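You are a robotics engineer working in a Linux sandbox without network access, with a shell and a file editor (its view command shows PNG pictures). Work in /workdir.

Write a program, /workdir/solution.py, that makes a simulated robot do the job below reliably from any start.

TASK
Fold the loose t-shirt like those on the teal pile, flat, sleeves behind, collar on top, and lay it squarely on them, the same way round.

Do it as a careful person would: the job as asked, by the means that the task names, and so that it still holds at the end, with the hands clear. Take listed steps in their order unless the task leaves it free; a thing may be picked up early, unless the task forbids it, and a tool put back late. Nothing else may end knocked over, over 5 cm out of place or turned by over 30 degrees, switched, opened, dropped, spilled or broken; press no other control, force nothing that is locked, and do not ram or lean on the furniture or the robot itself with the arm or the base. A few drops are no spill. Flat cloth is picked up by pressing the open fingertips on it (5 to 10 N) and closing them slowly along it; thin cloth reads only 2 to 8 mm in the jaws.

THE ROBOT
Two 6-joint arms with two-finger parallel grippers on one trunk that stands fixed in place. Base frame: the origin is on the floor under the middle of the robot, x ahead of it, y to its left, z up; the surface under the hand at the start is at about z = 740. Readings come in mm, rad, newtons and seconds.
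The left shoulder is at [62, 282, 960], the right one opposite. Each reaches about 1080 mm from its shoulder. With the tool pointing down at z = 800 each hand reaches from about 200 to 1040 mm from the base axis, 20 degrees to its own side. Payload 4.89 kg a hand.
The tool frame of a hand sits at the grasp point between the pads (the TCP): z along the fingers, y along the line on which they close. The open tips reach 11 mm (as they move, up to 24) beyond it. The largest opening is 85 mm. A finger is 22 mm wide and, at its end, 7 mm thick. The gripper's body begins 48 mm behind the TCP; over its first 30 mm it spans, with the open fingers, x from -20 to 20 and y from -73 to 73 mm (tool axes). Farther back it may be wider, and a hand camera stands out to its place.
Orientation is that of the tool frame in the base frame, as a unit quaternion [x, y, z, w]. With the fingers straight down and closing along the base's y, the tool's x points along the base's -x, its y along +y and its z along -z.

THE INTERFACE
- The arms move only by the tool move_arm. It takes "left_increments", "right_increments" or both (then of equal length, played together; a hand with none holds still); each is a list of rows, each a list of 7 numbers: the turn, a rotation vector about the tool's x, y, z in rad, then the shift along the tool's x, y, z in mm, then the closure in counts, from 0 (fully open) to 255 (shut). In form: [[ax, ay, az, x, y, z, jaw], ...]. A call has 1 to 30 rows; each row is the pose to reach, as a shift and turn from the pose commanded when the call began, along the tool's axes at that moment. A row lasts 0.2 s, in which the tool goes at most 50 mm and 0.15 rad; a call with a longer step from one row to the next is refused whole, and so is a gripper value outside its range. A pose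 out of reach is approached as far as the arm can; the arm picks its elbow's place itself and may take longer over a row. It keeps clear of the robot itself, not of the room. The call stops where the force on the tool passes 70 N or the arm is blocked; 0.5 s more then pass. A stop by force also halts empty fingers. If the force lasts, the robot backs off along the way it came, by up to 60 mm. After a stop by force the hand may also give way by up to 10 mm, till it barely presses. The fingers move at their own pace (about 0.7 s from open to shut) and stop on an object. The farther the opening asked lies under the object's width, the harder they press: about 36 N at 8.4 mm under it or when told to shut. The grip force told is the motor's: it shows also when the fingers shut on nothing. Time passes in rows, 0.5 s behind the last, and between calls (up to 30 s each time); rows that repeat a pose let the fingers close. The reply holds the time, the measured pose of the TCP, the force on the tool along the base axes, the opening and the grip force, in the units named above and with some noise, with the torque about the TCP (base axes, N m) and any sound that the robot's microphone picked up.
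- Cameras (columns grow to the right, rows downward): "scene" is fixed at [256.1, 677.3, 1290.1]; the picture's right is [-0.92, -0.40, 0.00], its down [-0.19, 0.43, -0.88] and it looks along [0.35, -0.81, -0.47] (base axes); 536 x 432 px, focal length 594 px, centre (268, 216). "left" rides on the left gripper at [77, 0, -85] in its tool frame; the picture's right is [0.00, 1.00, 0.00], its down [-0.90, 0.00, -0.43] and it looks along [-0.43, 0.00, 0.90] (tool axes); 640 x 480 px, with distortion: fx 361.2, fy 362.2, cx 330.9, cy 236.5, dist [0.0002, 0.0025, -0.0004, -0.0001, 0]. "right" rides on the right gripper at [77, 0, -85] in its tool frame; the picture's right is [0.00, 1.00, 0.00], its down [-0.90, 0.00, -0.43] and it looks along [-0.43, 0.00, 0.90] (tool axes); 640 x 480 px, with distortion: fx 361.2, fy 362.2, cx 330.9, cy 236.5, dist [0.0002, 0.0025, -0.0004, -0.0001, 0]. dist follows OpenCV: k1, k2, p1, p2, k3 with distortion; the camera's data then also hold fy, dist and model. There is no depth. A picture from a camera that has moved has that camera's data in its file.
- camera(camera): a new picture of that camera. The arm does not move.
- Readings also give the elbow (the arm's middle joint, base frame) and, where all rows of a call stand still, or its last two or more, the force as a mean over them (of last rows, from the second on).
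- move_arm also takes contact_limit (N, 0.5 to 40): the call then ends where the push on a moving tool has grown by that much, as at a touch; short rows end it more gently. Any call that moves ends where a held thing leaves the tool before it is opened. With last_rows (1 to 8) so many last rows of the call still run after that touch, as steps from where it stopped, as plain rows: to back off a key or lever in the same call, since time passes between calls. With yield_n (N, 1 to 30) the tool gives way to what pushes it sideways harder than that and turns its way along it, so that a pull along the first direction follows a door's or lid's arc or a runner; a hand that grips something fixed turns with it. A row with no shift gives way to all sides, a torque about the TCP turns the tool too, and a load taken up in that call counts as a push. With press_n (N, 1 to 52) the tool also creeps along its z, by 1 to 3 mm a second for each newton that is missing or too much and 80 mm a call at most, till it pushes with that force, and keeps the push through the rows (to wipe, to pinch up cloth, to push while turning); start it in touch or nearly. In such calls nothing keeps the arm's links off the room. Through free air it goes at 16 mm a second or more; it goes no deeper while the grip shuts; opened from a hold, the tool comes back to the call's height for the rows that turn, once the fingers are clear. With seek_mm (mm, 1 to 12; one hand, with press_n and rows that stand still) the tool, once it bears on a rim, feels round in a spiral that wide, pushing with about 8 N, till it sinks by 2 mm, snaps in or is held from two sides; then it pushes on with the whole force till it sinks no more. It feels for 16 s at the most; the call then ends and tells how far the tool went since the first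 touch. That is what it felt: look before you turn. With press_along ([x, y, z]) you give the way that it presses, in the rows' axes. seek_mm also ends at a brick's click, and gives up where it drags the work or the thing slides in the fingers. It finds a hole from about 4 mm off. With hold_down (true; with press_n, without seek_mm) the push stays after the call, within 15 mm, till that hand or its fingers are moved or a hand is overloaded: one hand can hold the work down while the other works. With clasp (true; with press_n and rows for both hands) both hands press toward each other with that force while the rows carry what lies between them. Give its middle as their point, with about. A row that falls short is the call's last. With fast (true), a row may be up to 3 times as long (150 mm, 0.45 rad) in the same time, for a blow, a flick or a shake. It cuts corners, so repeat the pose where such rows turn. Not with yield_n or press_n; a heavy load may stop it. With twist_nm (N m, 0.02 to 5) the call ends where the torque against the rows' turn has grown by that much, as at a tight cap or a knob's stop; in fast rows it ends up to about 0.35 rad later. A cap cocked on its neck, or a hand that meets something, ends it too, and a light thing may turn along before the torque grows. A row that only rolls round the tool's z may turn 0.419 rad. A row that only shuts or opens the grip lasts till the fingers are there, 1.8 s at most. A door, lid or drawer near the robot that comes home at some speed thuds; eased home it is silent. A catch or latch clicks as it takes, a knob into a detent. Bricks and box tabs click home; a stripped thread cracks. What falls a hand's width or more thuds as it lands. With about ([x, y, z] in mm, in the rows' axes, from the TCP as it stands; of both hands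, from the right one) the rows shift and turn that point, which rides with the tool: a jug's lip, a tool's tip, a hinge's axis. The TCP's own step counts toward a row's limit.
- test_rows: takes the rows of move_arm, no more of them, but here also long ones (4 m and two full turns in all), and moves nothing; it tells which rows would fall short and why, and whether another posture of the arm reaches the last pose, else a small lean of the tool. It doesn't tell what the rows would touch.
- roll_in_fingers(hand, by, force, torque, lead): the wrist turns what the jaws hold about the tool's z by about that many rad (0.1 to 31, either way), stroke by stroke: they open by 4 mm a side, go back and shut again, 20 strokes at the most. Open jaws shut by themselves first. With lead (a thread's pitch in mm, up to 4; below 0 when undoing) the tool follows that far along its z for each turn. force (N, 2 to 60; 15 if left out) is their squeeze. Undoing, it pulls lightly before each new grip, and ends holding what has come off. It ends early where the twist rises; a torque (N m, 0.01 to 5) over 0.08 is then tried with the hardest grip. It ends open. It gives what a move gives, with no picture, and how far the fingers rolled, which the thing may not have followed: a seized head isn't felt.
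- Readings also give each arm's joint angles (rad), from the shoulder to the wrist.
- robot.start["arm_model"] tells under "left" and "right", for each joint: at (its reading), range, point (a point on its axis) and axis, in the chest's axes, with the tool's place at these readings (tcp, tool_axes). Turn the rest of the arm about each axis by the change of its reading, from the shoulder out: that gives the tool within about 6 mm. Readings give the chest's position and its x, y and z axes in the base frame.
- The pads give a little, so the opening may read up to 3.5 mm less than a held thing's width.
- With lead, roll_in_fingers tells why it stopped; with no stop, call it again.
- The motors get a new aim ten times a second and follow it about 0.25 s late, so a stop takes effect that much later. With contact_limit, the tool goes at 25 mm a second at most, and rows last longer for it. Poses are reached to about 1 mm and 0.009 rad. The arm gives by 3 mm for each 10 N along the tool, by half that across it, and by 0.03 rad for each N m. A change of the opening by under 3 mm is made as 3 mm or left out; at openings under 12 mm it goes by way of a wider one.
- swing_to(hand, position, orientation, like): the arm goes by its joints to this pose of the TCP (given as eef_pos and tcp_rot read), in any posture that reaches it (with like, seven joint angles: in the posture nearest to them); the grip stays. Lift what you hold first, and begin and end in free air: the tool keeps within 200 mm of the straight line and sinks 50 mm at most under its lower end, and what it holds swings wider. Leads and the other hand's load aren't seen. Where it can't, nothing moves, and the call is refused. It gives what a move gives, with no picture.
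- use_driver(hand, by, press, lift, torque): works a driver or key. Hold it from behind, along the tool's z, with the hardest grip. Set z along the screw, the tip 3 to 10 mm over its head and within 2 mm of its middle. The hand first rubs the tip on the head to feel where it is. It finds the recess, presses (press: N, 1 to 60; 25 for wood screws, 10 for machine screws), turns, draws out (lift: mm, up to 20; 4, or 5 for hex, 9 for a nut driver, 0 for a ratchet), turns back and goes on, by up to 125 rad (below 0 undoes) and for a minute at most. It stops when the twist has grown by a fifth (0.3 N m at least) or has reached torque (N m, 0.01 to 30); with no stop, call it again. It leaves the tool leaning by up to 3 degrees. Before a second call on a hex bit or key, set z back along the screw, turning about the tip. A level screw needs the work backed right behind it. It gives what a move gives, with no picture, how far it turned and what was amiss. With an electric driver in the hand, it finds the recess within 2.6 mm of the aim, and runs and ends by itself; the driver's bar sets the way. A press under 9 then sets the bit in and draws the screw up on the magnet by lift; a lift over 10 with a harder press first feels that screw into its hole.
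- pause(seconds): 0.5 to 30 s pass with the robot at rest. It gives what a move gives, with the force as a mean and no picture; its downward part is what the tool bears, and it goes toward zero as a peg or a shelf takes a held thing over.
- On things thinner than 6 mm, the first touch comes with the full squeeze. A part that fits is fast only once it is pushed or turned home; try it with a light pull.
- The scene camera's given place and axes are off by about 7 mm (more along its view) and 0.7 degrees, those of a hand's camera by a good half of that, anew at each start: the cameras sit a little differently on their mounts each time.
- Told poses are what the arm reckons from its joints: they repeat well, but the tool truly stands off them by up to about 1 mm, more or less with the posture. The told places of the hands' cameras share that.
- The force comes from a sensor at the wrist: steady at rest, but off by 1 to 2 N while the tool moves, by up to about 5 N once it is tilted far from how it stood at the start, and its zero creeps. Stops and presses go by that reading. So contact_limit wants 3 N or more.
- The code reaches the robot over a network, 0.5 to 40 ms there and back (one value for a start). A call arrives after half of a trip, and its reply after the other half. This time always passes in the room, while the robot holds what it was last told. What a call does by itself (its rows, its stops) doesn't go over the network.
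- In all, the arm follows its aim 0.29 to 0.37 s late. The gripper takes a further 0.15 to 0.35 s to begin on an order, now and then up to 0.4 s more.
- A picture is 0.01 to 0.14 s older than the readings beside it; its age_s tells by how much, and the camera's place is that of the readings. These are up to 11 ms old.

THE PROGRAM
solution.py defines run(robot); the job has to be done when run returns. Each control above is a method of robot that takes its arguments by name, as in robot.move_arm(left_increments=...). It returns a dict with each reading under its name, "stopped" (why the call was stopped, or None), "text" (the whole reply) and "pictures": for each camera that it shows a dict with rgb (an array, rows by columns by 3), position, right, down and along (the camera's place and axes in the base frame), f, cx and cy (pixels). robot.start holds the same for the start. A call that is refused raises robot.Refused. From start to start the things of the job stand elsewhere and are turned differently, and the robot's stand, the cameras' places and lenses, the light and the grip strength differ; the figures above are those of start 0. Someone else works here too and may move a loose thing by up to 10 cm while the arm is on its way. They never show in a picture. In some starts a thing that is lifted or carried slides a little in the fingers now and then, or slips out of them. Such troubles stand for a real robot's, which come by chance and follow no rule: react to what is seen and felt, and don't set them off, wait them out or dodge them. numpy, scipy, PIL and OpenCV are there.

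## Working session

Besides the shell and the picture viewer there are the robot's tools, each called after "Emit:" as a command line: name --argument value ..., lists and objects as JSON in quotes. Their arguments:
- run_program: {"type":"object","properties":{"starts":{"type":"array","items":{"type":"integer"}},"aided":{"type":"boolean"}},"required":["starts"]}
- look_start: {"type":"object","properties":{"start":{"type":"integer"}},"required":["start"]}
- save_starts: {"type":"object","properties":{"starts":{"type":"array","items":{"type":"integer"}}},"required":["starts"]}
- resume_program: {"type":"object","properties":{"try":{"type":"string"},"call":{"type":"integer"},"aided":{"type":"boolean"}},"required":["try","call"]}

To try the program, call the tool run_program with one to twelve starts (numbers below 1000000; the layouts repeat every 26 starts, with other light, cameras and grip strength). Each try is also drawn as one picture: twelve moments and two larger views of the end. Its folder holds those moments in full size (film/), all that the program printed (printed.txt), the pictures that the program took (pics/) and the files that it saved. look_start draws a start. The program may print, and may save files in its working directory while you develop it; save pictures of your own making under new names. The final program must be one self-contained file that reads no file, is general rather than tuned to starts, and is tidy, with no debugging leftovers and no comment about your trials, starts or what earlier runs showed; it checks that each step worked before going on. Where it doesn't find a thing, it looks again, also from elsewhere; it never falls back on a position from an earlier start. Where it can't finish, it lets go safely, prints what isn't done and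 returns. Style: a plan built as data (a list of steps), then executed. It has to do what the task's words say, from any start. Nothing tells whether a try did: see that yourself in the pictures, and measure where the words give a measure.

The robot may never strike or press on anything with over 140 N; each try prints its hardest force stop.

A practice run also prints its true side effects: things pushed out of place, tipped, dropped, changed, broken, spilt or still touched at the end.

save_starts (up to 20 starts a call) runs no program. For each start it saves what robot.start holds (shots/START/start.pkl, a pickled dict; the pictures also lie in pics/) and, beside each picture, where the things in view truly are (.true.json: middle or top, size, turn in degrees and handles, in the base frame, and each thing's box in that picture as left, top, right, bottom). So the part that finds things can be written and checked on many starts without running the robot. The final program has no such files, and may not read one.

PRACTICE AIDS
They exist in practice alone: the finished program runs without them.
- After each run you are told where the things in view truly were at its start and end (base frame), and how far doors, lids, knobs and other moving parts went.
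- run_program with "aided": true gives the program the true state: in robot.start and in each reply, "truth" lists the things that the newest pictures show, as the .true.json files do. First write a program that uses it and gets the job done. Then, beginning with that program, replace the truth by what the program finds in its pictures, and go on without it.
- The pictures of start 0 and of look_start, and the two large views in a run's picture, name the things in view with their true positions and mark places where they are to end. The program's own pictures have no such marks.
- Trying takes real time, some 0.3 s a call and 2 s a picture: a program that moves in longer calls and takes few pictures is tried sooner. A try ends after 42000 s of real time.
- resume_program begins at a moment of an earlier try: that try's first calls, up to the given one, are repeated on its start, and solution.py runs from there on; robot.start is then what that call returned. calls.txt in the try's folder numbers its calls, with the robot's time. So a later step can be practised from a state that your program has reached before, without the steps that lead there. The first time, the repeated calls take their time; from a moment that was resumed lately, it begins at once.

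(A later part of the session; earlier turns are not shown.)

```bash
cd /workdir; cat dev/parts/c_move.py
```

```text
# ---------------------------------------------------------------- moving

Pose = namedtuple("Pose", "place turn opening")
DOWN = Rotation.from_quat([0, 1, 0, 0])
ROW_SHIFT, ROW_TURN = 48.0, 0.147
WRIST_MIDDLE = {"left": -60, "right": 60}      # heading round which a wrist has room to turn


def downward(yaw, lean=(0, 0, 0)):
    """Fingers down and closing across the heading, then leant by a rotation vector."""
    return (Rotation.from_rotvec(np.radians(lean))
            * Rotation.from_rotvec(np.radians(yaw) * UP) * DOWN)


def heading(hand, turn):
    middle = WRIST_MIDDLE[hand]
    return middle + wrap(bearing(turn.apply([0, 1, 0])) - 90 - middle)


def tips_at(place, turn, opening):
    """The pose that puts the middle between the fingertips at this place."""
    return Pose(place - turn.apply([0, 0, tip_reach(opening)]), turn, opening)


def raised(pose, by):
    return pose._replace(place=pose.place + by * UP)


def between(start, end, share):
    turn = start.turn * Rotation.from_rotvec(share * (start.turn.inv() * end.turn).as_rotvec())
    return Pose(start.place + share * (end.place - start.place), turn,
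                start.opening + share * (end.opening - start.opening))


class Arms:
    """Both arms, moved through poses given in the base frame."""

    def __init__(self, robot):
        self.robot, self.reading, self.aim = robot, robot.start, {}
        for hand in SIDE:
            self.aim[hand] = Pose(self.place(hand), Rotation.from_quat(
                self.reading[hand + "_tcp_rot"]), min(self.opening(hand), OPEN))

    def place(self, hand):
        return np.array(self.reading[hand + "_eef_pos"], float)

    def opening(self, hand):
        return self.reading[hand + "_gripper_width"]

    def push(self, hand):
        return self.reading[hand + "_contact_force"][2]

    def _rows(self, paths):
        arguments = {}
        for hand, path in paths.items():
            back, last, rows = self.aim[hand].turn.inv(), np.zeros(3), []
            for pose in path:
                turn = (back * pose.turn).as_rotvec()
                other_way = turn * (1 - 2 * np.pi / max(np.linalg.norm(turn), 1e-6))
                last = min(turn, other_way, key=lambda t: np.linalg.norm(t - last))
                shift = back.apply(pose.place - self.aim[hand].place)
                rows.append(np.r_[last, shift, 255 * (1 - pose.opening / OPEN)].tolist())
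            arguments[hand + "_increments"] = rows
        return arguments

    def can_follow(self, paths):
        """Whether the arms can go through these poses; nothing moves."""
        try:
            return "short" not in self.robot.test_rows(**self._rows(paths))["text"]
        except self.robot.Refused:
            return False

    def follow(self, paths, press=None):
        """Run the rows; tell whether the hands got to their ends."""
        options = {"press_n": press} if press else {}
        for first in range(0, len(next(iter(paths.values()))), 30):
            part = {hand: path[first:first + 30] for hand, path in paths.items()}
            self.reading = self.robot.move_arm(**self._rows(part), **options)
            arrived = not self.reading["stopped"]
            for hand, path in part.items():
                place, turn = self.place(hand), Rotation.from_quat(self.reading[hand + "_tcp_rot"])
                miss = (place - path[-1].place)[:2 if press else 3]
                if np.linalg.norm(miss) < 7 and (turn.inv() * path[-1].turn).magnitude() < 0.04:
                    turn = path[-1].turn
                else:
                    arrived = False
                give = 0.3 * max(self.push(hand), 0) if press else 0
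                self.aim[hand] = Pose(place - give * UP, turn, path[-1].opening)
            if not arrived:
                return False
        return True

    def glide(self, goals, step=ROW_SHIFT):
        """Straight through each hand's list of poses, the hands in step."""
        paths = {hand: [self.aim[hand]] for hand in goals}
        for poses in zip(*goals.values()):
            legs = [(paths[hand][-1], pose) for hand, pose in zip(goals, poses)]
            count = int(np.ceil(max(max(np.linalg.norm(b.place - a.place) / step,
                                        (a.turn.inv() * b.turn).magnitude() / ROW_TURN, 0.5)
                                    for a, b in legs)))
            for hand, (a, b) in zip(goals, legs):
                paths[hand] += [between(a, b, i / count) for i in range(1, count + 1)]
        return self.follow({hand: path[1:] for hand, path in paths.items()})

    def way_to(self, hand, goal):
        """Poses that lead to the goal, turning the way that the wrist has room for."""
        start = self.aim[hand]
        yaw = (heading(hand, start.turn) + heading(hand, goal.turn)) / 2
        middle = (start.place + goal.place) / 2
        return [Pose(middle, downward(yaw), goal.opening), goal]

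    def travel(self, goals):
        return self.glide({hand: self.way_to(hand, goal) for hand, goal in goals.items()})

    def let_go(self, hands, rise=90):
        self.glide({hand: [self.aim[hand]._replace(opening=45)] for hand in hands})
        self.glide({hand: [raised(self.aim[hand], 25), raised(self.aim[hand], rise)._replace(
            opening=OPEN)] for hand in hands}, step=25)
```

Emit:
run_program --starts '[757,759,816,821,734,787,832,714,801,836,767,742]' --aided true

```text
start 757: the program ran to its end; ended at 71 s after 58 calls; force stops 0; side effects: none; picture: runs/021_start757/film.png
truly, at the start (base frame, mm): teal t-shirt middle [497.0, -31.0, 742.0], its own corners (two of the hem, then the upper outer ends) [[224.0, -192.0, 742.0], [252.0, 172.0, 742.0], [645.0, 233.0, 743.0], [602.0, -314.0, 743.0]], the middle of its top edge [720.0, -48.0, 742.0], 100% lying open; folded teal t-shirt middle [499.0, -508.0, 771.0], turned -112.0 degrees; folded teal t-shirt middle [509.0, -505.0, 750.0], turned -114.0 degrees
truly, at the end (base frame, mm): teal t-shirt middle [491.0, -28.0, 746.0], its own corners (two of the hem, then the upper outer ends) [[240.0, -51.0, 756.0], [243.0, 33.0, 759.0], [604.0, -90.0, 749.0], [619.0, 10.0, 757.0]], the middle of its top edge [703.0, -43.0, 742.0], 54% lying open
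Stopped: the cloth's edge is not in sight. Not done: trials

start 759: the program ran to its end; ended at 72 s after 58 calls; force stops 0; side effects: none; picture: runs/021_start759/film.png
truly, at the start (base frame, mm): teal t-shirt middle [547.0, -29.0, 742.0], its own corners (two of the hem, then the upper outer ends) [[271.0, -186.0, 742.0], [306.0, 177.0, 742.0], [699.0, 233.0, 743.0], [648.0, -314.0, 743.0]], the middle of its top edge [770.0, -50.0, 742.0], 100% lying open; folded teal t-shirt middle [431.0, -448.0, 771.0], turned -78.0 degrees; folded teal t-shirt middle [442.0, -436.0, 750.0], turned -80.0 degrees
truly, at the end (base frame, mm): teal t-shirt middle [540.0, -29.0, 746.0], its own corners (two of the hem, then the upper outer ends) [[286.0, -43.0, 758.0], [294.0, 40.0, 759.0], [651.0, -93.0, 745.0], [668.0, 7.0, 755.0]], the middle of its top edge [754.0, -49.0, 742.0], 55% lying open
Stopped: the cloth's edge is not in sight. Not done: trials

start 816: the program ran to its end; ended at 69 s after 58 calls; force stops 0; side effects: none; picture: runs/021_start816/film.png
truly, at the start (base frame, mm): teal t-shirt middle [482.0, -89.0, 742.0], its own corners (two of the hem, then the upper outer ends) [[219.0, -267.0, 742.0], [226.0, 98.0, 742.0], [614.0, 183.0, 743.0], [604.0, -366.0, 743.0]], the middle of its top edge [706.0, -93.0, 742.0], 100% lying open; folded teal t-shirt middle [404.0, -559.0, 771.0], turned -92.0 degrees; folded teal t-shirt middle [413.0, -557.0, 750.0], turned -94.0 degrees
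truly, at the end (base frame, mm): teal t-shirt middle [475.0, -85.0, 746.0], its own corners (two of the hem, then the upper outer ends) [[226.0, -125.0, 757.0], [225.0, -38.0, 758.0], [595.0, -139.0, 746.0], [597.0, -42.0, 754.0]], the middle of its top edge [687.0, -89.0, 742.0], 54% lying open
Stopped: the cloth's edge is not in sight. Not done: trials

start 821: the program ran to its end; ended at 94 s after 74 calls; force stops 0; side effects: none; picture: runs/021_start821/film.png
truly, at the start (base frame, mm): teal t-shirt middle [494.0, 63.0, 742.0], its own corners (two of the hem, then the upper outer ends) [[208.0, -76.0, 742.0], [267.0, 284.0, 742.0], [663.0, 313.0, 743.0], [575.0, -229.0, 743.0]], the middle of its top edge [715.0, 27.0, 742.0], 100% lying open; folded teal t-shirt middle [469.0, -423.0, 771.0], turned -102.0 degrees; folded teal t-shirt middle [479.0, -427.0, 750.0], turned -104.0 degrees
truly, at the end (base frame, mm): teal t-shirt middle [484.0, 64.0, 747.0], its own corners (two of the hem, then the upper outer ends) [[237.0, 62.0, 757.0], [248.0, 148.0, 758.0], [593.0, -9.0, 746.0], [613.0, 92.0, 750.0]], the middle of its top edge [692.0, 29.0, 742.0], 53% lying open
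Stopped: the cloth's edge is not in sight. Not done: trials

start 734: the program ran to its end; ended at 68 s after 58 calls; force stops 0; side effects: none; picture: runs/021_start734/film.png
truly, at the start (base frame, mm): teal t-shirt middle [531.0, 20.0, 742.0], its own corners (two of the hem, then the upper outer ends) [[277.0, -170.0, 742.0], [266.0, 194.0, 742.0], [649.0, 299.0, 743.0], [666.0, -250.0, 743.0]], the middle of its top edge [755.0, 27.0, 742.0], 100% lying open; folded teal t-shirt middle [510.0, -477.0, 771.0], turned -73.0 degrees; folded teal t-shirt middle [520.0, -464.0, 750.0], turned -75.0 degrees
truly, at the end (base frame, mm): teal t-shirt middle [520.0, 20.0, 746.0], its own corners (two of the hem, then the upper outer ends) [[276.0, -27.0, 757.0], [270.0, 59.0, 758.0], [639.0, -28.0, 745.0], [643.0, 68.0, 754.0]], the middle of its top edge [728.0, 30.0, 742.0], 53% lying open
Stopped: the cloth's edge is not in sight. Not done: trials

start 787: the program ran to its end; ended at 72 s after 58 calls; force stops 0; side effects: none; picture: runs/021_start787/film.png
truly, at the start (base frame, mm): teal t-shirt middle [613.0, -5.0, 742.0], its own corners (two of the hem, then the upper outer ends) [[355.0, -189.0, 742.0], [352.0, 176.0, 743.0], [738.0, 270.0, 743.0], [742.0, -278.0, 743.0]], the middle of its top edge [837.0, -3.0, 742.0], 100% lying open; folded teal t-shirt middle [439.0, -443.0, 771.0], turned -106.0 degrees; folded teal t-shirt middle [449.0, -444.0, 750.0], turned -109.0 degrees
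truly, at the end (base frame, mm): teal t-shirt middle [605.0, -2.0, 746.0], its own corners (two of the hem, then the upper outer ends) [[356.0, -44.0, 759.0], [357.0, 44.0, 758.0], [728.0, -41.0, 745.0], [730.0, 49.0, 754.0]], the middle of its top edge [815.0, -3.0, 742.0], 54% lying open
Stopped: the cloth's edge is not in sight. Not done: trials

start 832: the program ran to its end; ended at 74 s after 58 calls; force stops 0; side effects: none; picture: runs/021_start832/film.png
truly, at the start (base frame, mm): teal t-shirt middle [540.0, 103.0, 742.0], its own corners (two of the hem, then the upper outer ends) [[310.0, -115.0, 742.0], [256.0, 246.0, 742.0], [625.0, 393.0, 743.0], [706.0, -150.0, 743.0]], the middle of its top edge [761.0, 136.0, 742.0], 100% lying open; folded teal t-shirt middle [463.0, -438.0, 771.0], turned -67.0 degrees; folded teal t-shirt middle [470.0, -429.0, 750.0], turned -69.0 degrees
truly, at the end (base frame, mm): teal t-shirt middle [532.0, 106.0, 747.0], its own corners (two of the hem, then the upper outer ends) [[293.0, 31.0, 757.0], [280.0, 109.0, 758.0], [665.0, 84.0, 745.0], [651.0, 169.0, 751.0]], the middle of its top edge [739.0, 136.0, 742.0], 52% lying open
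Stopped: the cloth's edge is not in sight. Not done: trials

start 714: the program ran to its end; ended at 73 s after 58 calls; force stops 0; side effects: none; picture: runs/021_start714/film.png
truly, at the start (base frame, mm): teal t-shirt middle [595.0, 33.0, 742.0], its own corners (two of the hem, then the upper outer ends) [[336.0, -150.0, 742.0], [335.0, 215.0, 742.0], [721.0, 308.0, 743.0], [723.0, -241.0, 743.0]], the middle of its top edge [819.0, 34.0, 742.0], 100% lying open; folded teal t-shirt middle [534.0, -488.0, 771.0], turned -60.0 degrees; folded teal t-shirt middle [540.0, -480.0, 750.0], turned -62.0 degrees
truly, at the end (base frame, mm): teal t-shirt middle [594.0, 35.0, 747.0], its own corners (two of the hem, then the upper outer ends) [[341.0, -4.0, 758.0], [343.0, 78.0, 759.0], [721.0, -5.0, 747.0], [732.0, 38.0, 767.0]], the middle of its top edge [801.0, 30.0, 742.0], 54% lying open
Stopped: the cloth's edge is not in sight. Not done: trials

start 801: the program ran to its end; ended at 74 s after 58 calls; force stops 0; side effects: none; picture: runs/021_start801/film.png
truly, at the start (base frame, mm): teal t-shirt middle [547.0, 34.0, 742.0], its own corners (two of the hem, then the upper outer ends) [[260.0, -101.0, 742.0], [322.0, 258.0, 742.0], [719.0, 283.0, 743.0], [625.0, -258.0, 743.0]], the middle of its top edge [768.0, -4.0, 742.0], 100% lying open; folded teal t-shirt middle [478.0, -435.0, 771.0], turned -106.0 degrees; folded teal t-shirt middle [487.0, -435.0, 750.0], turned -109.0 degrees
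truly, at the end (base frame, mm): teal t-shirt middle [540.0, 35.0, 747.0], its own corners (two of the hem, then the upper outer ends) [[287.0, 36.0, 757.0], [302.0, 122.0, 758.0], [648.0, -39.0, 746.0], [671.0, 57.0, 754.0]], the middle of its top edge [750.0, -2.0, 742.0], 55% lying open
Stopped: the cloth's edge is not in sight. Not done: trials

start 836: the program ran to its end; ended at 87 s after 72 calls; force stops 0; side effects: none; picture: runs/021_start836/film.png
truly, at the start (base frame, mm): teal t-shirt middle [490.0, 95.0, 742.0], its own corners (two of the hem, then the upper outer ends) [[239.0, -99.0, 742.0], [222.0, 265.0, 742.0], [604.0, 376.0, 743.0], [630.0, -173.0, 743.0]], the middle of its top edge [714.0, 106.0, 742.0], 100% lying open; folded teal t-shirt middle [380.0, -396.0, 771.0], turned -83.0 degrees; folded teal t-shirt middle [392.0, -386.0, 750.0], turned -86.0 degrees
truly, at the end (base frame, mm): teal t-shirt middle [480.0, 98.0, 746.0], its own corners (two of the hem, then the upper outer ends) [[237.0, 45.0, 756.0], [232.0, 130.0, 758.0], [604.0, 58.0, 747.0], [601.0, 157.0, 751.0]], the middle of its top edge [692.0, 104.0, 742.0], 53% lying open
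Stopped: the cloth's edge is not in sight. Not done: trials

start 767: the program ran to its end; ended at 94 s after 75 calls; force stops 0; side effects: none; picture: runs/021_start767/film.png
truly, at the start (base frame, mm): teal t-shirt middle [531.0, 144.0, 742.0], its own corners (two of the hem, then the upper outer ends) [[280.0, -50.0, 742.0], [263.0, 314.0, 742.0], [645.0, 424.0, 743.0], [670.0, -125.0, 743.0]], the middle of its top edge [755.0, 154.0, 742.0], 100% lying open; folded teal t-shirt middle [365.0, -282.0, 771.0], turned -98.0 degrees; folded teal t-shirt middle [374.0, -286.0, 750.0], turned -100.0 degrees
truly, at the end (base frame, mm): teal t-shirt middle [521.0, 145.0, 747.0], its own corners (two of the hem, then the upper outer ends) [[279.0, 92.0, 758.0], [273.0, 176.0, 759.0], [647.0, 107.0, 745.0], [641.0, 203.0, 751.0]], the middle of its top edge [728.0, 146.0, 742.0], 52% lying open
Stopped: the cloth's edge is not in sight. Not done: trials

start 742: the program ran to its end; ended at 73 s after 59 calls; force stops 0; side effects: none; picture: runs/021_start742/film.png
truly, at the start (base frame, mm): teal t-shirt middle [517.0, 92.0, 742.0], its own corners (two of the hem, then the upper outer ends) [[241.0, -65.0, 742.0], [276.0, 298.0, 742.0], [670.0, 353.0, 743.0], [617.0, -193.0, 743.0]], the middle of its top edge [740.0, 71.0, 742.0], 100% lying open; folded teal t-shirt middle [476.0, -411.0, 771.0], turned -78.0 degrees; folded teal t-shirt middle [487.0, -398.0, 750.0], turned -81.0 degrees
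truly, at the end (base frame, mm): teal t-shirt middle [509.0, 89.0, 747.0], its own corners (two of the hem, then the upper outer ends) [[255.0, 80.0, 758.0], [262.0, 153.0, 759.0], [618.0, 9.0, 748.0], [646.0, 110.0, 758.0]], the middle of its top edge [722.0, 71.0, 742.0], 52% lying open
Stopped: the cloth's edge is not in sight. Not done: trials
```

```bash
cd /workdir; grep TRIAL runs/021_start*/log.txt
```

```text
runs/021_start714/log.txt:TRIAL 0 0 5.2 4.0 485 485
runs/021_start734/log.txt:TRIAL 0 2 5.5 3.7 486 484
runs/021_start742/log.txt:TRIAL 0 4 3.6 3.1 484 483
runs/021_start757/log.txt:TRIAL 0 1 6.4 4.0 487 485
runs/021_start759/log.txt:TRIAL 0 3 6.0 6.4 485 484
runs/021_start767/log.txt:TRIAL 0 5 4.0 4.3 487 484
runs/021_start767/log.txt:TRIAL 1 4 5.9 6.8 382 480
runs/021_start787/log.txt:TRIAL 0 1 5.9 4.5 485 486
runs/021_start801/log.txt:TRIAL 0 3 7.2 6.4 484 484
runs/021_start816/log.txt:TRIAL 0 0 6.8 4.0 485 485
runs/021_start821/log.txt:TRIAL 0 5 4.5 3.3 485 484
runs/021_start821/log.txt:TRIAL 1 0 5.1 2.4 466 472
runs/021_start832/log.txt:TRIAL 0 4 4.8 3.1 484 483
runs/021_start836/log.txt:TRIAL 0 2 4.3 2.9 485 485
runs/021_start836/log.txt:TRIAL 1 1 7.2 4.3 472 474
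```

```bash
cd /workdir; ls runs/021_start759 runs/021_start759/pics; cat runs/021_start759/log.txt; cat dev/parts/z_dev.py; cat dev/three.py; cat dev/tops.py
```

```text
runs/021_start759:
calls.txt
film
film.png
log.txt
look1.png
look2.png
look3.png
pics
pinch1.png
pinch2.png
pinch3.png
printed.txt
solution.py

runs/021_start759/pics:
000_left.json
000_left.png
000_right.json
000_right.png
000_scene.json
000_scene.png
002_left.json
002_left.png
003_right.json
003_right.png
006_left.json
006_left.png
007_right.json
007_right.png
008_right.json
008_right.png
010_right.json
010_right.png
013_right.json
013_right.png
014_right.json
014_right.png
018_left.json
018_left.png
019_right.json
019_right.png
030_left.json
030_left.png
031_right.json
031_right.png
032_right.json
032_right.png
036_right.json
036_right.png
037_left.json
037_left.png
048_left.json
048_left.png
049_right.json
049_right.png
050_right.json
050_right.png
053_left.json
053_left.png
054_right.json
054_right.png
065_left.json
065_left.png
066_right.json
066_right.png
067_right.json
067_right.png
find the shirt t=0.0  
   [288.2  -4.1] -5.4 [  0.  181.3 294.9 182.8 278.9 219.9 382.9 285.9 454.4 164.1 497.8  50.7 489.4  32.  484.7   0. ]
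   TRUE own [[0, -183, 2], [1, 182, 2], [387, 275, 3], [387, -275, 3]] neck [484, 0, 2] top 7.0 box [[0, -183], [387, -275], [387, 275], [1, 182]] open 1.0
   real 20
find the pile t=5.7  
   [ 432.  -450.6] 12.5 [239.9 210.1  38. ]
   TRUE own [[-100, 293, 2], [12, 640, 2], [408, 610, 3], [240, 87, 3]] neck [417, 318, 2] top 7.0 box [[-100, 293], [240, 87], [408, 610], [12, 640]] open 1.0
   TRUE pile [0, 3, 31] -0.5
   real 13
fold the left side in t=10.7  
   mismatch 0.00
   mismatch 0.00
   press 3  t=18.9 L[669. 208. 766.] Fz7.0 w24.0 g0.9 R[325. 153. 766.] Fz8.4 w28.4 g1.1 
   press 6  t=20.8 L[674. 200. 767.] Fz4.6 w3.2 g37.8 R[324. 142. 767.] Fz4.7 w4.4 g5.0 
   move 3  t=22.3 L[669. 162. 829.] Fz-0.5 w2.8 g38.3 R[322. 127. 787.] Fz-0.4 w4.4 g5.2 
   move 9  t=24.8 L[649. -51. 781.] Fz0.1 w2.8 g37.7 R[317.  58. 781.] Fz0.2 w4.4 g4.3 
   TRUE own [[1, -183, 2], [4, 40, 19], [378, -52, 6], [389, -275, 2]] neck [484, 0, 2] top 21.0 box [[1, -183], [389, -275], [477, 93], [1, 102]] open 0.8
   sides [-180.6   99.9] [-180.2  101.8] [-181.4  102.1] [-259.1   99.5] [-197.3   96.7] ends [ -1.7 484.3] [ -1.6 494.9] [  3.1 481.6] [  3.2 498.3] [  3.3 484.8] at [286.2   1. ] -5.6
   real 669
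fold the right side in t=32.3  
   mismatch 0.00
   mismatch 0.00
   press 3  t=39.1 R[ 619. -281.  766.] Fz7.3 w24.4 g0.7 L[ 293. -161.  765.] Fz9.1 w28.4 g0.3 
   press 6  t=41.0 R[ 625. -274.  767.] Fz7.2 w3.2 g38.4 L[ 294. -150.  766.] Fz5.4 w3.2 g38.4 
   move 3  t=42.3 R[ 629. -234.  832.] Fz-0.8 w3.2 g37.7 L[ 294. -133.  789.] Fz-0.9 w3.2 g37.7 
   move 9  t=44.9 R[650. -22. 784.] Fz0.0 w2.8 g37.5 L[302. -66. 785.] Fz-1.0 w3.2 g37.4 
   TRUE own [[6, -41, 18], [5, 39, 19], [378, -52, 5], [383, 46, 14]] neck [485, -1, 2] top 24.0 box [[3, -105], [478, -97], [479, 92], [2, 101]] open 0.56
   sides [-108.1  100.4] [-110.3  101.3] [-110.9  102.1] [-105.6   99.9] [-103.4   96.1] ends [ -2.8 484.8] [  0.5 495.5] [  3.9 482.4] [  2.8 494.8] [ -0.  484.5] at [284.3  -0.3] -6.0
   real 541
   mismatch 0.00
   mismatch 0.03
   press 3  t=58.4 L[749.  30. 766.] Fz7.7 w42.8 g0.4 R[ 734. -128.  766.] Fz8.8 w43.2 g1.4 
   press 6  t=60.3 L[732.  32. 768.] Fz7.7 w6.4 g7.0 R[ 714. -126.  768.] Fz9.2 w6.8 g17.7 
   move 3  t=61.6 L[731.  33. 793.] Fz-0.5 w6.0 g6.4 R[ 713. -126.  792.] Fz-0.4 w6.4 g17.1 
TRIAL 0 3 6.0 6.4 485 484
   move 4  t=63.1 L[733.  32. 770.] Fz1.2 w6.0 g6.1 R[ 714. -126.  770.] Fz1.2 w6.4 g16.7 
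   TRUE own [[9, -61, 18], [9, 22, 19], [377, -75, 5], [384, 26, 15]] neck [475, -21, 2] top 23.0 box [[5, -125], [472, -113], [470, 72], [7, 83]] open 0.55
   sides [-127.6   80.9] [-131.3   81.7] [-132.    82.6] [-128.1   77.4] [-124.2   75.3] ends [  2.7 338.7] [  5.5 476.5] [  8.2 474.7] [  6.4 475.9] [  6.2 486.2] at [283.2  19. ] -5.7


# ================================================================ development overlay
import os, re, time
START = int(re.search(r'start(\d+)', os.getcwd()).group(1))
LOG = open('log.txt', 'a')
np.set_printoptions(precision=1, suppress=True, linewidth=200)
def log(*a): print(*a, file=LOG, flush=True)
def state(arms, hands=SIDE):
    r = arms.reading
    return 't=%.1f ' % r['time_s'] + ' '.join(f"{h[0].upper()}{np.round(r[h+'_eef_pos'])} Fz{r[h+'_contact_force'][2]} w{r[h+'_gripper_width']} g{r[h+'_finger_force']}" for h in hands) + ' ' + str(r['stopped'] or '')
_init = View.__init__
def init(s, hand, picture, *a): _init(s, hand, picture, *a); s.rgb = picture['rgb']
View.__init__ = init
_follow = Arms.follow
def follow(s, paths, press=None):
    ok = _follow(s, paths, press)
    if not ok or press or any(p[-1].opening == 0 for p in paths.values()): log('  ', 'press' if press else 'move', len(next(iter(paths.values()))), '' if ok else 'NOT ARRIVED ' + s.reading['text'][:200].replace('\n', ' '), state(s, paths))
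    return ok
Arms.follow = follow
def can_follow(s, paths):
    try: t = s.robot.test_rows(**s._rows(paths))['text']
    except s.robot.Refused as e: t = 'short: refused ' + str(e)
    if 'short' in t: log('   no:', t[:140].replace('\n', ' '))
    return 'short' not in t
Arms.can_follow = can_follow
_mis = mismatch
def mismatch(*a, **k):
    m = _mis(*a, **k); log('   mismatch %.2f' % m, *(['pile', '%.2f' % _mis(*a, slack=8), '%.2f' % _mis(*a, slack=4)] if k else [])); return m
def save(name, view, frame, u, v, height):
    _, xy = grid(frame, u, v, 1.0); im = view.sample(view.rgb, xy, height)[::-1, ::-1, ::-1]
    im = np.clip(im * (150 / max(np.percentile(im[..., 1], 30), 60)) ** .7, 0, 255).astype(np.uint8); cv2.imwrite(name + '.png', im)
def true(job, frame):
    if not job.robot.start.get('truth'): return
    for t in job.robot.camera(camera='right').get('truth') or []:
        f = lambda p: np.r_[frame.local(p[:2]), p[2] - 740].round().astype(int).tolist()
        if 'own_corners' in t: log('   TRUE own', [f(p) for p in t['own_corners']], 'neck', f(t['neck']), 'top', t['top_z'] - 740, 'box', [f(p)[:2] for p in t['corners']], 'open', t.get('lies_open'))
        elif t['centre'][2] > 760 and job.pile and frame is job.pile.frame: log('   TRUE pile', f(t['centre']), round(wrap(t['yaw'] + 90 - frame.yaw), 1))
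LOOKS, VIEWS = [0], [None]
_views = Job.views
def views(s, *a): VIEWS[0] = _views(s, *a); return VIEWS[0]
Job.views = views
def looked(plain, flat):
    def look(s, *a):
        try: plain(s, *a)
        finally:
            LOOKS[0] += 1; u = 245 if flat else 0; r = 280 if flat else 170
            save('look%d' % LOOKS[0], VIEWS[0][0], s.frame, (u - r, u + r), (-160, 160), 10 if flat else 20); true(s, s.frame)
            try: log('   sides', *[s.patch.span(s.frame, 1, u + k) for k in ((-220, -110, 0, 100, 190) if flat else (-80, 0, 80))], 'ends', *[s.patch.span(s.frame, 0, v) for v in (80, 52, 0, -52, -80)], 'at', s.frame.origin, round(s.frame.yaw, 1))
            except NotSeen: log('   not seen')
    return look
Job.look_at_length = looked(Job.look_at_length, True); Job.look_at_packet = looked(Job.look_at_packet, False)
_stack = Job.plan_stack
def plan_stack(s, *a):
    r = _stack(s, *a); log('   # far', r[2][0][4:], 'near', r[2][-1][4:]); return r
Job.plan_stack = plan_stack
_turn = Job.plan_turn
def plan_turn(s, *a):
    r = _turn(s, *a); log('   # turn', r[0][:2].round(), '->', r[-1][:4].round()); return r
Job.plan_turn = plan_turn
def traced(name, step):
    def go(job, *a):
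        t0 = time.time(); log(name, state(job.arms, ()))
        try: step(job, *a)
        except Unfinished as e: log('   # STOP', e); raise
        finally:
            if name.startswith('check'): save('end', VIEWS[0][0], job.pile.frame, (-170, 170), (-160, 160), job.pile.height + 22); true(job, job.pile.frame)
        if name == 'find the shirt': log('  ', job.frame.origin, round(job.frame.yaw, 1), job.half.ravel()); true(job, job.frame)
        if name == 'find the pile': log('  ', job.pile.frame.origin, round(job.pile.frame.yaw, 1), np.array(job.pile[1:4])); true(job, job.pile.frame)
        log('   real %.0f' % (time.time() - t0))
    return go
PLAN = [(n, traced(n, s), a) for n, s, a in PLAN]
_pinch = Job.pinch
PINCHES = [0]
def pinch(s, pinches, thickness, press):
    ok = _pinch(s, pinches, thickness, press); PINCHES[0] += 1; ims = []
    for view in VIEWS[0]:
        p = pinches[view.hand]; at = Frame(s.frame.base(p.edge), s.frame.yaw + p.outward)
        _, xy = grid(at, (-80, 40), (-60, 60), .5); im = view.sample(view.rgb, xy, thickness / 2 + 1)[::-1, ::-1, ::-1]
        im = np.clip(im * (130 / np.percentile(im[..., 1], 40)), 0, 255).astype(np.uint8).copy()
        for a, b in ((p.inset - 7, p.inset), (p.inset + p.opening, p.inset + p.opening + 7)): cv2.rectangle(im, (98, int(80 + 2 * a)), (142, int(80 + 2 * b)), (0, 0, 255), 1)
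        cv2.putText(im, '%s %.1f' % (view.hand[0], s.arms.opening(view.hand)), (3, 14), 0, .5, (0, 0, 255), 1); ims.append(im)
    cv2.imwrite('pinch%d.png' % PINCHES[0], np.vstack(ims)); return ok
Job.pinch = pinch
import cv2,numpy as np,glob,sys,re
run=sys.argv[1]; S=sys.argv[2:]; rows=[]
for part in (S[:6],S[6:]):
    for k in range(3):
        r=[]
        for s in part:
            d=f'/workdir/runs/{run}_start{s}'; fs=sorted(glob.glob(d+'/look?.png')); flat=[f for f in fs if cv2.imread(f).shape[0]>340]; pk=[f for f in fs if f not in flat]
            im=cv2.imread((flat[-1],pk[0] if pk else '',d+'/end.png')[k])
            if im is None: im=np.zeros((340,320,3),np.uint8)
            if k==2: im=im[::-1,::-1].copy()
            im=np.vstack([im[20:250],im[470:540]]) if k==0 else im[25:-25]
            im=cv2.resize(im[:,15:-15],None,fx=.72,fy=.72,interpolation=cv2.INTER_AREA); cv2.putText(im,s+(' strip',' half',' end')[k],(3,12),0,.45,(0,0,255),1); r.append(im)
        rows.append(np.hstack(r))
cv2.imwrite('/workdir/dev/t.png',np.vstack(rows))
for s in S:
    L=open(f'/workdir/runs/{run}_start{s}/log.txt').read(); T=re.findall(r'neck (\[.*?\]) top (\d+).*box (.*) open',L); a,b=L.split('fold the collar')
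    w=re.findall(r'w(\d\.\d) ',b.split('turn the')[0])[-2:]; sd=re.findall(r'sides (.*) ends',a)[-1]; sd=' '.join('%.0f/%.0f'%tuple(map(float,p.split())) for p in re.findall(r'\[([^\]]*)\]',sd)[::2])
    print(s,sd,'|',*w,'|',*(['tops',[int(t[1]) for t in T[1:]],'neck',T[-3][0],T[-1][0],T[-1][2].replace(', ',',')] if T else []),len(re.findall('press 6',L)),*re.findall(r'STOP.*',L))
import sys,cv2,numpy as np
cols=int(sys.argv[1]); sc=float(sys.argv[2]); ims=[]
for f in sys.argv[3:]:
    im=cv2.imread(f); im=cv2.resize(im,None,fx=sc,fy=sc,interpolation=cv2.INTER_AREA); cv2.putText(im,'/'.join(f.split('/')[-2:])[:-4],(3,im.shape[0]-6),0,.45,(0,0,255),1); ims.append(im)
H=max(i.shape[0] for i in ims);W=max(i.shape[1] for i in ims)
ims=[cv2.copyMakeBorder(i,0,H-i.shape[0],0,W-i.shape[1],0) for i in ims]
while len(ims)%cols: ims.append(np.zeros_like(ims[0]))
cv2.imwrite('/workdir/dev/t.png',np.vstack([np.hstack(ims[i:i+cols]) for i in range(0,len(ims),cols)]))
```

```bash
cd /workdir; cat dev/parts/a_geom.py dev/parts/b_see.py
```

```text
"""Fold the loose t-shirt and lay it on the teal pile.

The shirt lies on its front. Both hands fold its sides in and then its collar end onto the
hem. They take the packet by its crease, draw it a quarter turn round on the table, change
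ends, and carry it hanging to the pile, where they lay it down collar end first.
Lengths are in mm, angles in degrees and forces in N.
"""
from collections import namedtuple
from itertools import product

import cv2
import numpy as np
from scipy.optimize import least_squares
from scipy.spatial.transform import Rotation

TABLE, OPEN = 740.0, 85.0
SIDE = {"left": 1, "right": -1}
UP = np.array([0.0, 0.0, 1.0])


class Unfinished(Exception):
    """The job can't go on."""


class NotSeen(Unfinished):
    """The pictures don't show what was looked for."""


class OutOfReach(Unfinished):
    """The arms can't make a move."""


# ---------------------------------------------------------------- geometry

def unit(angle):
    return np.array([np.cos(np.radians(angle)), np.sin(np.radians(angle))])


def bearing(vector):
    return np.degrees(np.arctan2(vector[1], vector[0]))


def wrap(angle):
    return (angle + 180) % 360 - 180


class Frame:
    """Axes on the table: u runs along the heading, v to its left, heights from the table."""

    def __init__(self, origin, yaw):
        self.origin, self.yaw = np.array(origin[:2], float), float(yaw)
        self.axes = np.array([unit(yaw), unit(yaw + 90)])

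    def base(self, uv):
        return self.origin + np.asarray(uv, float) @ self.axes

    def local(self, xy):
        return (np.asarray(xy, float)[..., :2] - self.origin) @ self.axes.T

    def __call__(self, u, v, height=0.0):
        return np.append(self.base((u, v)), TABLE + height)

    def direction(self, uv):
        return np.append(np.asarray(uv, float) @ self.axes, 0.0)


def tip_reach(opening):
    """How far the fingertips stand beyond the tool's point."""
    return 24 - 13 * (opening / OPEN) ** 2


def centroid(polygon):
    moments = cv2.moments(np.float32(polygon))
    return np.array([moments["m10"], moments["m01"]]) / moments["m00"]


def polygon_distance(points, polygon):
    """Distance of each point from a counter-clockwise polygon's edge, negative inside."""
    edges = np.roll(polygon, -1, 0) - polygon
    offsets = points[:, None] - polygon
    along = np.clip((offsets * edges).sum(-1) / (edges ** 2).sum(-1), 0, 1)
    gaps = np.linalg.norm(offsets - along[..., None] * edges, axis=-1)
    across = edges[:, 1] * offsets[..., 0] - edges[:, 0] * offsets[..., 1]
    above = offsets[..., 1] < 0
    crossings = (above != np.roll(above, -1, 1)) & (across * edges[:, 1] < 0)
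    return gaps.min(1) * np.where(crossings.sum(1) % 2, -1, 1)


# ---------------------------------------------------------------- seeing

# Rough left half of a t-shirt's outline, u from the hem; the fit adapts it to the shirt seen.
HEM, ARMPIT, CUFF_LOW, CUFF_TIP, SHOULDER, COLLAR, NECK_SIDE, NECK = range(8)
PATTERN = np.array([[0, 182], [295, 182], [280, 220], [384, 285],
                    [456, 160], [498, 52], [488, 32], [484, 0]], float)
FREE = np.ones(PATTERN.shape, bool)
FREE[HEM, 0] = FREE[NECK, 1] = FREE[NECK_SIDE, 1] = False
MOUNT_DOUBT = np.array([0.005, 0.005, 0.005, 3.0, 3.0, 4.0])    # rad and mm, camera axes


class View:
    """A hand camera's picture, sorted into cloth, bare table and the rest."""

    def __init__(self, hand, picture, reading, mounts):
        self.hand, self.mounts = hand, mounts
        self.told_place = np.array(picture["position"], float)
        self.told_axes = Rotation.from_matrix(
            np.array([picture["right"], picture["down"], picture["along"]], float).T)
        self.lens = np.array([[picture["f"], 0, picture["cx"]],
                              [0, picture.get("fy", picture["f"]), picture["cy"]], [0, 0, 1.0]])
        self.dist = np.array(picture.get("dist", np.zeros(5)), float)
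        rgb = cv2.GaussianBlur(np.asarray(picture["rgb"], np.float32), (0, 0), 0.9)
        red, green, blue = np.moveaxis(rgb, -1, 0)
        total = rgb.sum(-1) + 25
        teal = ((green - red) / total > 0.07) & ((blue - green) / total < 0.09)
        self.cloth = cv2.morphologyEx(teal.astype(np.uint8), cv2.MORPH_OPEN, np.ones((3, 3)))
        self.red = red
        cloth_green = np.median(green[teal]) if teal.sum() > 500 else 90
        self.bare = (~teal & (red > 0.85 * cloth_green)).astype(np.uint8)
        for side in (1, -1):
            cv2.fillConvexPoly(self.bare, self._finger(reading, side), 0)
        self.rays = self._rays(self._outline())

    def _finger(self, reading, side, margin=7):
        """The part of the picture in which a finger's light pad could pass for the table."""
        opening = reading[self.hand + "_gripper_width"]
        inner, tip = opening / 2 - margin, tip_reach(opening) + margin
        corners = [(x, side * y, z) for x in (-11 - margin, 11 + margin) for y, z in (
            (inner, tip), (inner + 7 + 2 * margin, tip), (inner, -48), (73 + margin, -48))]
        corners = Rotation.from_quat(reading[self.hand + "_tcp_rot"]).apply(corners)
        pixels = self.told_axes.inv().apply(
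            corners + reading[self.hand + "_eef_pos"] - self.told_place) @ self.lens.T
        return cv2.convexHull(np.int32(pixels[:, :2] / pixels[:, 2:]))

    def _outline(self):
        """Pixels where cloth borders on bare table."""
        contours, _ = cv2.findContours(cv2.dilate(self.cloth, np.ones((3, 3))),
                                       cv2.RETR_EXTERNAL, cv2.CHAIN_APPROX_NONE)
        found = [c[::4, 0] for c in contours if len(c) > 120]
        pixels = np.vstack(found) if found else np.zeros((0, 2), int)
        by_table = cv2.dilate(self.bare, np.ones((9, 9)))
        other = cv2.erode(1 - (self.cloth | self.bare), np.ones((7, 7)))
        good = by_table & (1 - cv2.dilate(other, np.ones((15, 15))))
        good[:4] = good[-4:] = good[:, :4] = good[:, -4:] = 0
        return pixels[good[pixels[:, 1], pixels[:, 0]] > 0]

    def _rays(self, pixels):
        if not len(pixels):
            return np.zeros((0, 3))
        flat = cv2.undistortPoints(pixels.reshape(-1, 1, 2).astype(float), self.lens, self.dist)
        return np.c_[flat[:, 0], np.ones(len(pixels))]

    def pose(self, mount=None):
        mount = self.mounts[self.hand] if mount is None else mount
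        axes = self.told_axes * Rotation.from_rotvec(mount[:3])
        return self.told_place + self.told_axes.apply(mount[3:]), axes.as_matrix()

    def edge(self, height, mount=None, rays=None):
        """Where the cloth's outline lies, taken to be at this height."""
        place, axes = self.pose(mount)
        rays = (self.rays if rays is None else rays) @ axes.T
        reach = (TABLE + height - place[2]) / np.minimum(rays[:, 2], -0.05)
        return place[:2] + rays[:, :2] * reach[:, None]

    def sample(self, image, xy, height):
        """The image's values at these places; 0 where they are out of sight."""
        place, axes = self.pose()
        seen = (xy - place[:2]) @ axes[:2] + (TABLE + height - place[2]) * axes[2]
        x, y = (np.clip(seen[..., i] / np.maximum(seen[..., 2], 1), -1.3, 1.3) for i in (0, 1))
        k1, k2, p1, p2, k3 = self.dist
        r = x * x + y * y
        radial = 1 + r * (k1 + r * (k2 + r * k3))
        x, y = (x * radial + 2 * p1 * x * y + p2 * (r + 2 * x * x),
                y * radial + 2 * p2 * x * y + p1 * (r + 2 * y * y))
        return cv2.remap(image, np.float32(self.lens[0, 0] * x + self.lens[0, 2]),
                         np.float32(self.lens[1, 1] * y + self.lens[1, 2]), cv2.INTER_NEAREST)

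    def votes(self, xy, height):
        """+1 where it shows cloth, -1 where it shows the table, else 0."""
        return self.sample(np.float32(self.cloth) - self.bare, xy, height)


def grid(frame, u_range, v_range, step):
    uv = np.stack(np.meshgrid(np.arange(*u_range, step), np.arange(*v_range, step),
                              indexing="ij"), -1).astype(float)
    return uv, frame.base(uv)


def outline(half):
    """The whole counter-clockwise outline that belongs to a left half."""
    return np.vstack([half[:-1] * [1, -1], half[::-1]])


def locate_shirt(views):
    """The frame in which the pattern covers most cloth and least table, and how well it fits."""
    step, radius = 8, 45
    _, xy = grid(Frame((0, 0), 0), (-100, 1400), (-1000, 1000), step)
    votes = np.sign(sum(view.votes(xy, 2) for view in views))
    middle = np.array([PATTERN[NECK, 0] / 2, 0])
    best = (-1, None)
    for yaw in range(-180, 180, 5):
        corners = Frame((0, 0), yaw).base(outline(PATTERN) - middle) / step + radius
        stamp = np.zeros((2 * radius + 1,) * 2, np.float32)
        cv2.fillPoly(stamp, [np.int32(np.round(corners[:, ::-1] * 8))], 1, shift=3)
        area = stamp.sum()
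        stamp = 2 * stamp - cv2.dilate(stamp, np.ones((7, 7)))
        _, score, _, (col, row) = cv2.minMaxLoc(cv2.matchTemplate(votes, stamp, cv2.TM_CCORR))
        if score / area > best[0]:
            centre = Frame(xy[row + radius, col + radius], yaw)
            best = (score / area, Frame(centre.base(-middle), yaw))
    return best[1], best[0]


def fit_shirt(views, frame, mounts):
    """Fit the shirt's place, its shape and both cameras' mounts to the outlines in all views."""
    def unpack(x):
        half = PATTERN.copy()
        half[FREE] += 3 * x[15:]
        return (Frame(frame.origin + 30 * x[:2], frame.yaw + 5 * x[2]), half,
                {"left": x[3:9] * MOUNT_DOUBT, "right": x[9:15] * MOUNT_DOUBT})

    def misses(x, rays):
        at, half, mount = unpack(x)
        points = np.vstack([v.edge(2, mount[v.hand], r) for v, r in zip(views, rays)])
        return polygon_distance(at.local(points), outline(half))

    x = np.zeros(15 + FREE.sum())
    for gate, count in ((30, 15), (9, len(x)), (4, len(x))):
        at, half, mount = unpack(x)
        rays = []
        for view in views:
            gap = polygon_distance(at.local(view.edge(2, mount[view.hand])), outline(half))
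            near = view.rays[abs(gap) < gate]
            rays.append(near[::1 + len(near) // 100])
        x[:count] = least_squares(
            lambda y: np.r_[np.arcsinh(misses(np.r_[y, x[count:]], rays) / gate * 3) * gate / 6, y],
            x[:count], max_nfev=5).x
    at, half, mount = unpack(x)
    mounts.update(mount)
    return at, half, float(np.sqrt(np.mean(misses(x, rays) ** 2)))


def refit(points, polygon, frame):
    """The frame moved so that the polygon, given in it, lies on the points near it."""
    x = np.zeros(3)

    def moved(y):
        return Frame(frame.origin + 10 * y[:2], frame.yaw + 2 * y[2])

    for gate in (40, 12, 4):
        near = points[abs(polygon_distance(moved(x).local(points), polygon)) < gate]
        x = least_squares(lambda y: np.r_[np.arcsinh(
            polygon_distance(moved(y).local(near), polygon) / gate * 3) * gate / 6, y / 3],
            x, max_nfev=6).x
    return moved(x)


class Patch:
    """The largest piece of cloth that the views show round a frame's origin."""

    STEP = 1.5

    def __init__(self, views, frame, height, radius=340, leave_out=None):
        _, xy = grid(frame, (-radius, radius), (-radius, radius), self.STEP)
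        votes = np.array([view.votes(xy, height) for view in views])
        mask = np.uint8((votes > 0).any(0) & ~(votes < 0).any(0))
        if leave_out is not None:
            corners = [np.int32((frame.local(leave_out)[:, ::-1] + radius) / self.STEP)]
            cv2.polylines(cv2.fillPoly(mask, corners, 0), corners, True, 0, int(40 / self.STEP))
        mask = cv2.morphologyEx(mask, cv2.MORPH_OPEN, np.ones((3, 3)))
        contours, _ = cv2.findContours(mask, cv2.RETR_EXTERNAL, cv2.CHAIN_APPROX_NONE)
        contour = max(contours, key=cv2.contourArea, default=None)
        if contour is None or cv2.contourArea(contour) * self.STEP ** 2 < 100 ** 2:
            raise NotSeen("there is no cloth in sight")
        inside = cv2.fillPoly(np.zeros_like(mask), [contour], 1) > 0
        self.points, self.bright = xy[inside], xy[inside & (votes < 0).any(0)]
        corners = cv2.approxPolyDP(contour, 1.0, True)[:, 0]
        self.polygon = xy[corners[:, 1], corners[:, 0]]

    def print_place(self):
        """The middle of the bright print on the chest."""
        if len(self.bright) < 50:
            raise NotSeen("the chest print is not in sight")
        return self.bright.mean(0)

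    def span(self, frame, axis, at, width=4.0):
        """Lowest and highest coordinate along an axis, where the other coordinate is `at`."""
        points = frame.local(self.points)
        line = points[abs(points[:, 1 - axis] - at) < width / 2, axis]
        if not len(line):
            raise NotSeen("the cloth's edge is not in sight")
        return np.array([line.min() - self.STEP / 2, line.max() + self.STEP / 2])

    def squared(self, near_yaw):
        """The frame in its middle and along its sides, its length and its width."""
        yaw = cv2.minAreaRect(np.float32(self.polygon))[2]
        frame = Frame(self.points.mean(0), near_yaw + (yaw - near_yaw + 45) % 90 - 45)
        length, width = np.ptp(frame.local(self.points), axis=0)
        stations = np.linspace(-0.36, 0.36, 9) * length
        sides = np.array([self.span(frame, 1, u) for u in stations])
        slope, offset = np.polyfit(stations, sides.mean(1), 1)
        frame = Frame(frame.base((0, offset)), frame.yaw + np.degrees(np.arctan(slope)))
        ends = np.array([self.span(frame, 0, v) for v in np.linspace(-0.35, 0.35, 15) * width])
        low, high = np.percentile(ends[:, 0], 25), np.percentile(ends[:, 1], 75)
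        return (Frame(frame.base(((low + high) / 2, 0)), frame.yaw), high - low,
                float(np.median(np.ptp(sides, axis=1))))


def mismatch(views, polygon, place, height, slack=8):
    """The share of the cloth's rim round a place that no longer lies along the polygon."""
    xy = grid(Frame(place, 0), (-100, 100), (-100, 100), 4)[1]
    gaps = polygon_distance(xy.reshape(-1, 2), polygon).reshape(xy.shape[:2])
    votes = np.sign(sum(view.votes(xy, height) for view in views))
    seen = (abs(gaps) > slack) & (abs(gaps) < slack + 12) & (votes != 0)
    return np.mean(votes[seen] * gaps[seen] > 0) if seen.sum() > 10 else 0.0


def top_height(views, frame):
    """The height at which two views of a pile's top agree best."""
    _, xy = grid(frame, (-90, 90), (-75, 75), 1.5)
    heights = np.arange(5, 160, 2.0)
    scores = [np.corrcoef(*(view.sample(view.red, xy, h).ravel() for view in views))[0, 1]
              for h in heights]
    return float(heights[np.nanargmax(scores)])
```

```bash
cd /workdir; python3 dev/tops.py 6 0.8 $(for s in 757 759 816 821 734 787 832 714 801 836 767 742; do echo runs/021_start$s/look2.png; done)
```

```text
(no output)
```

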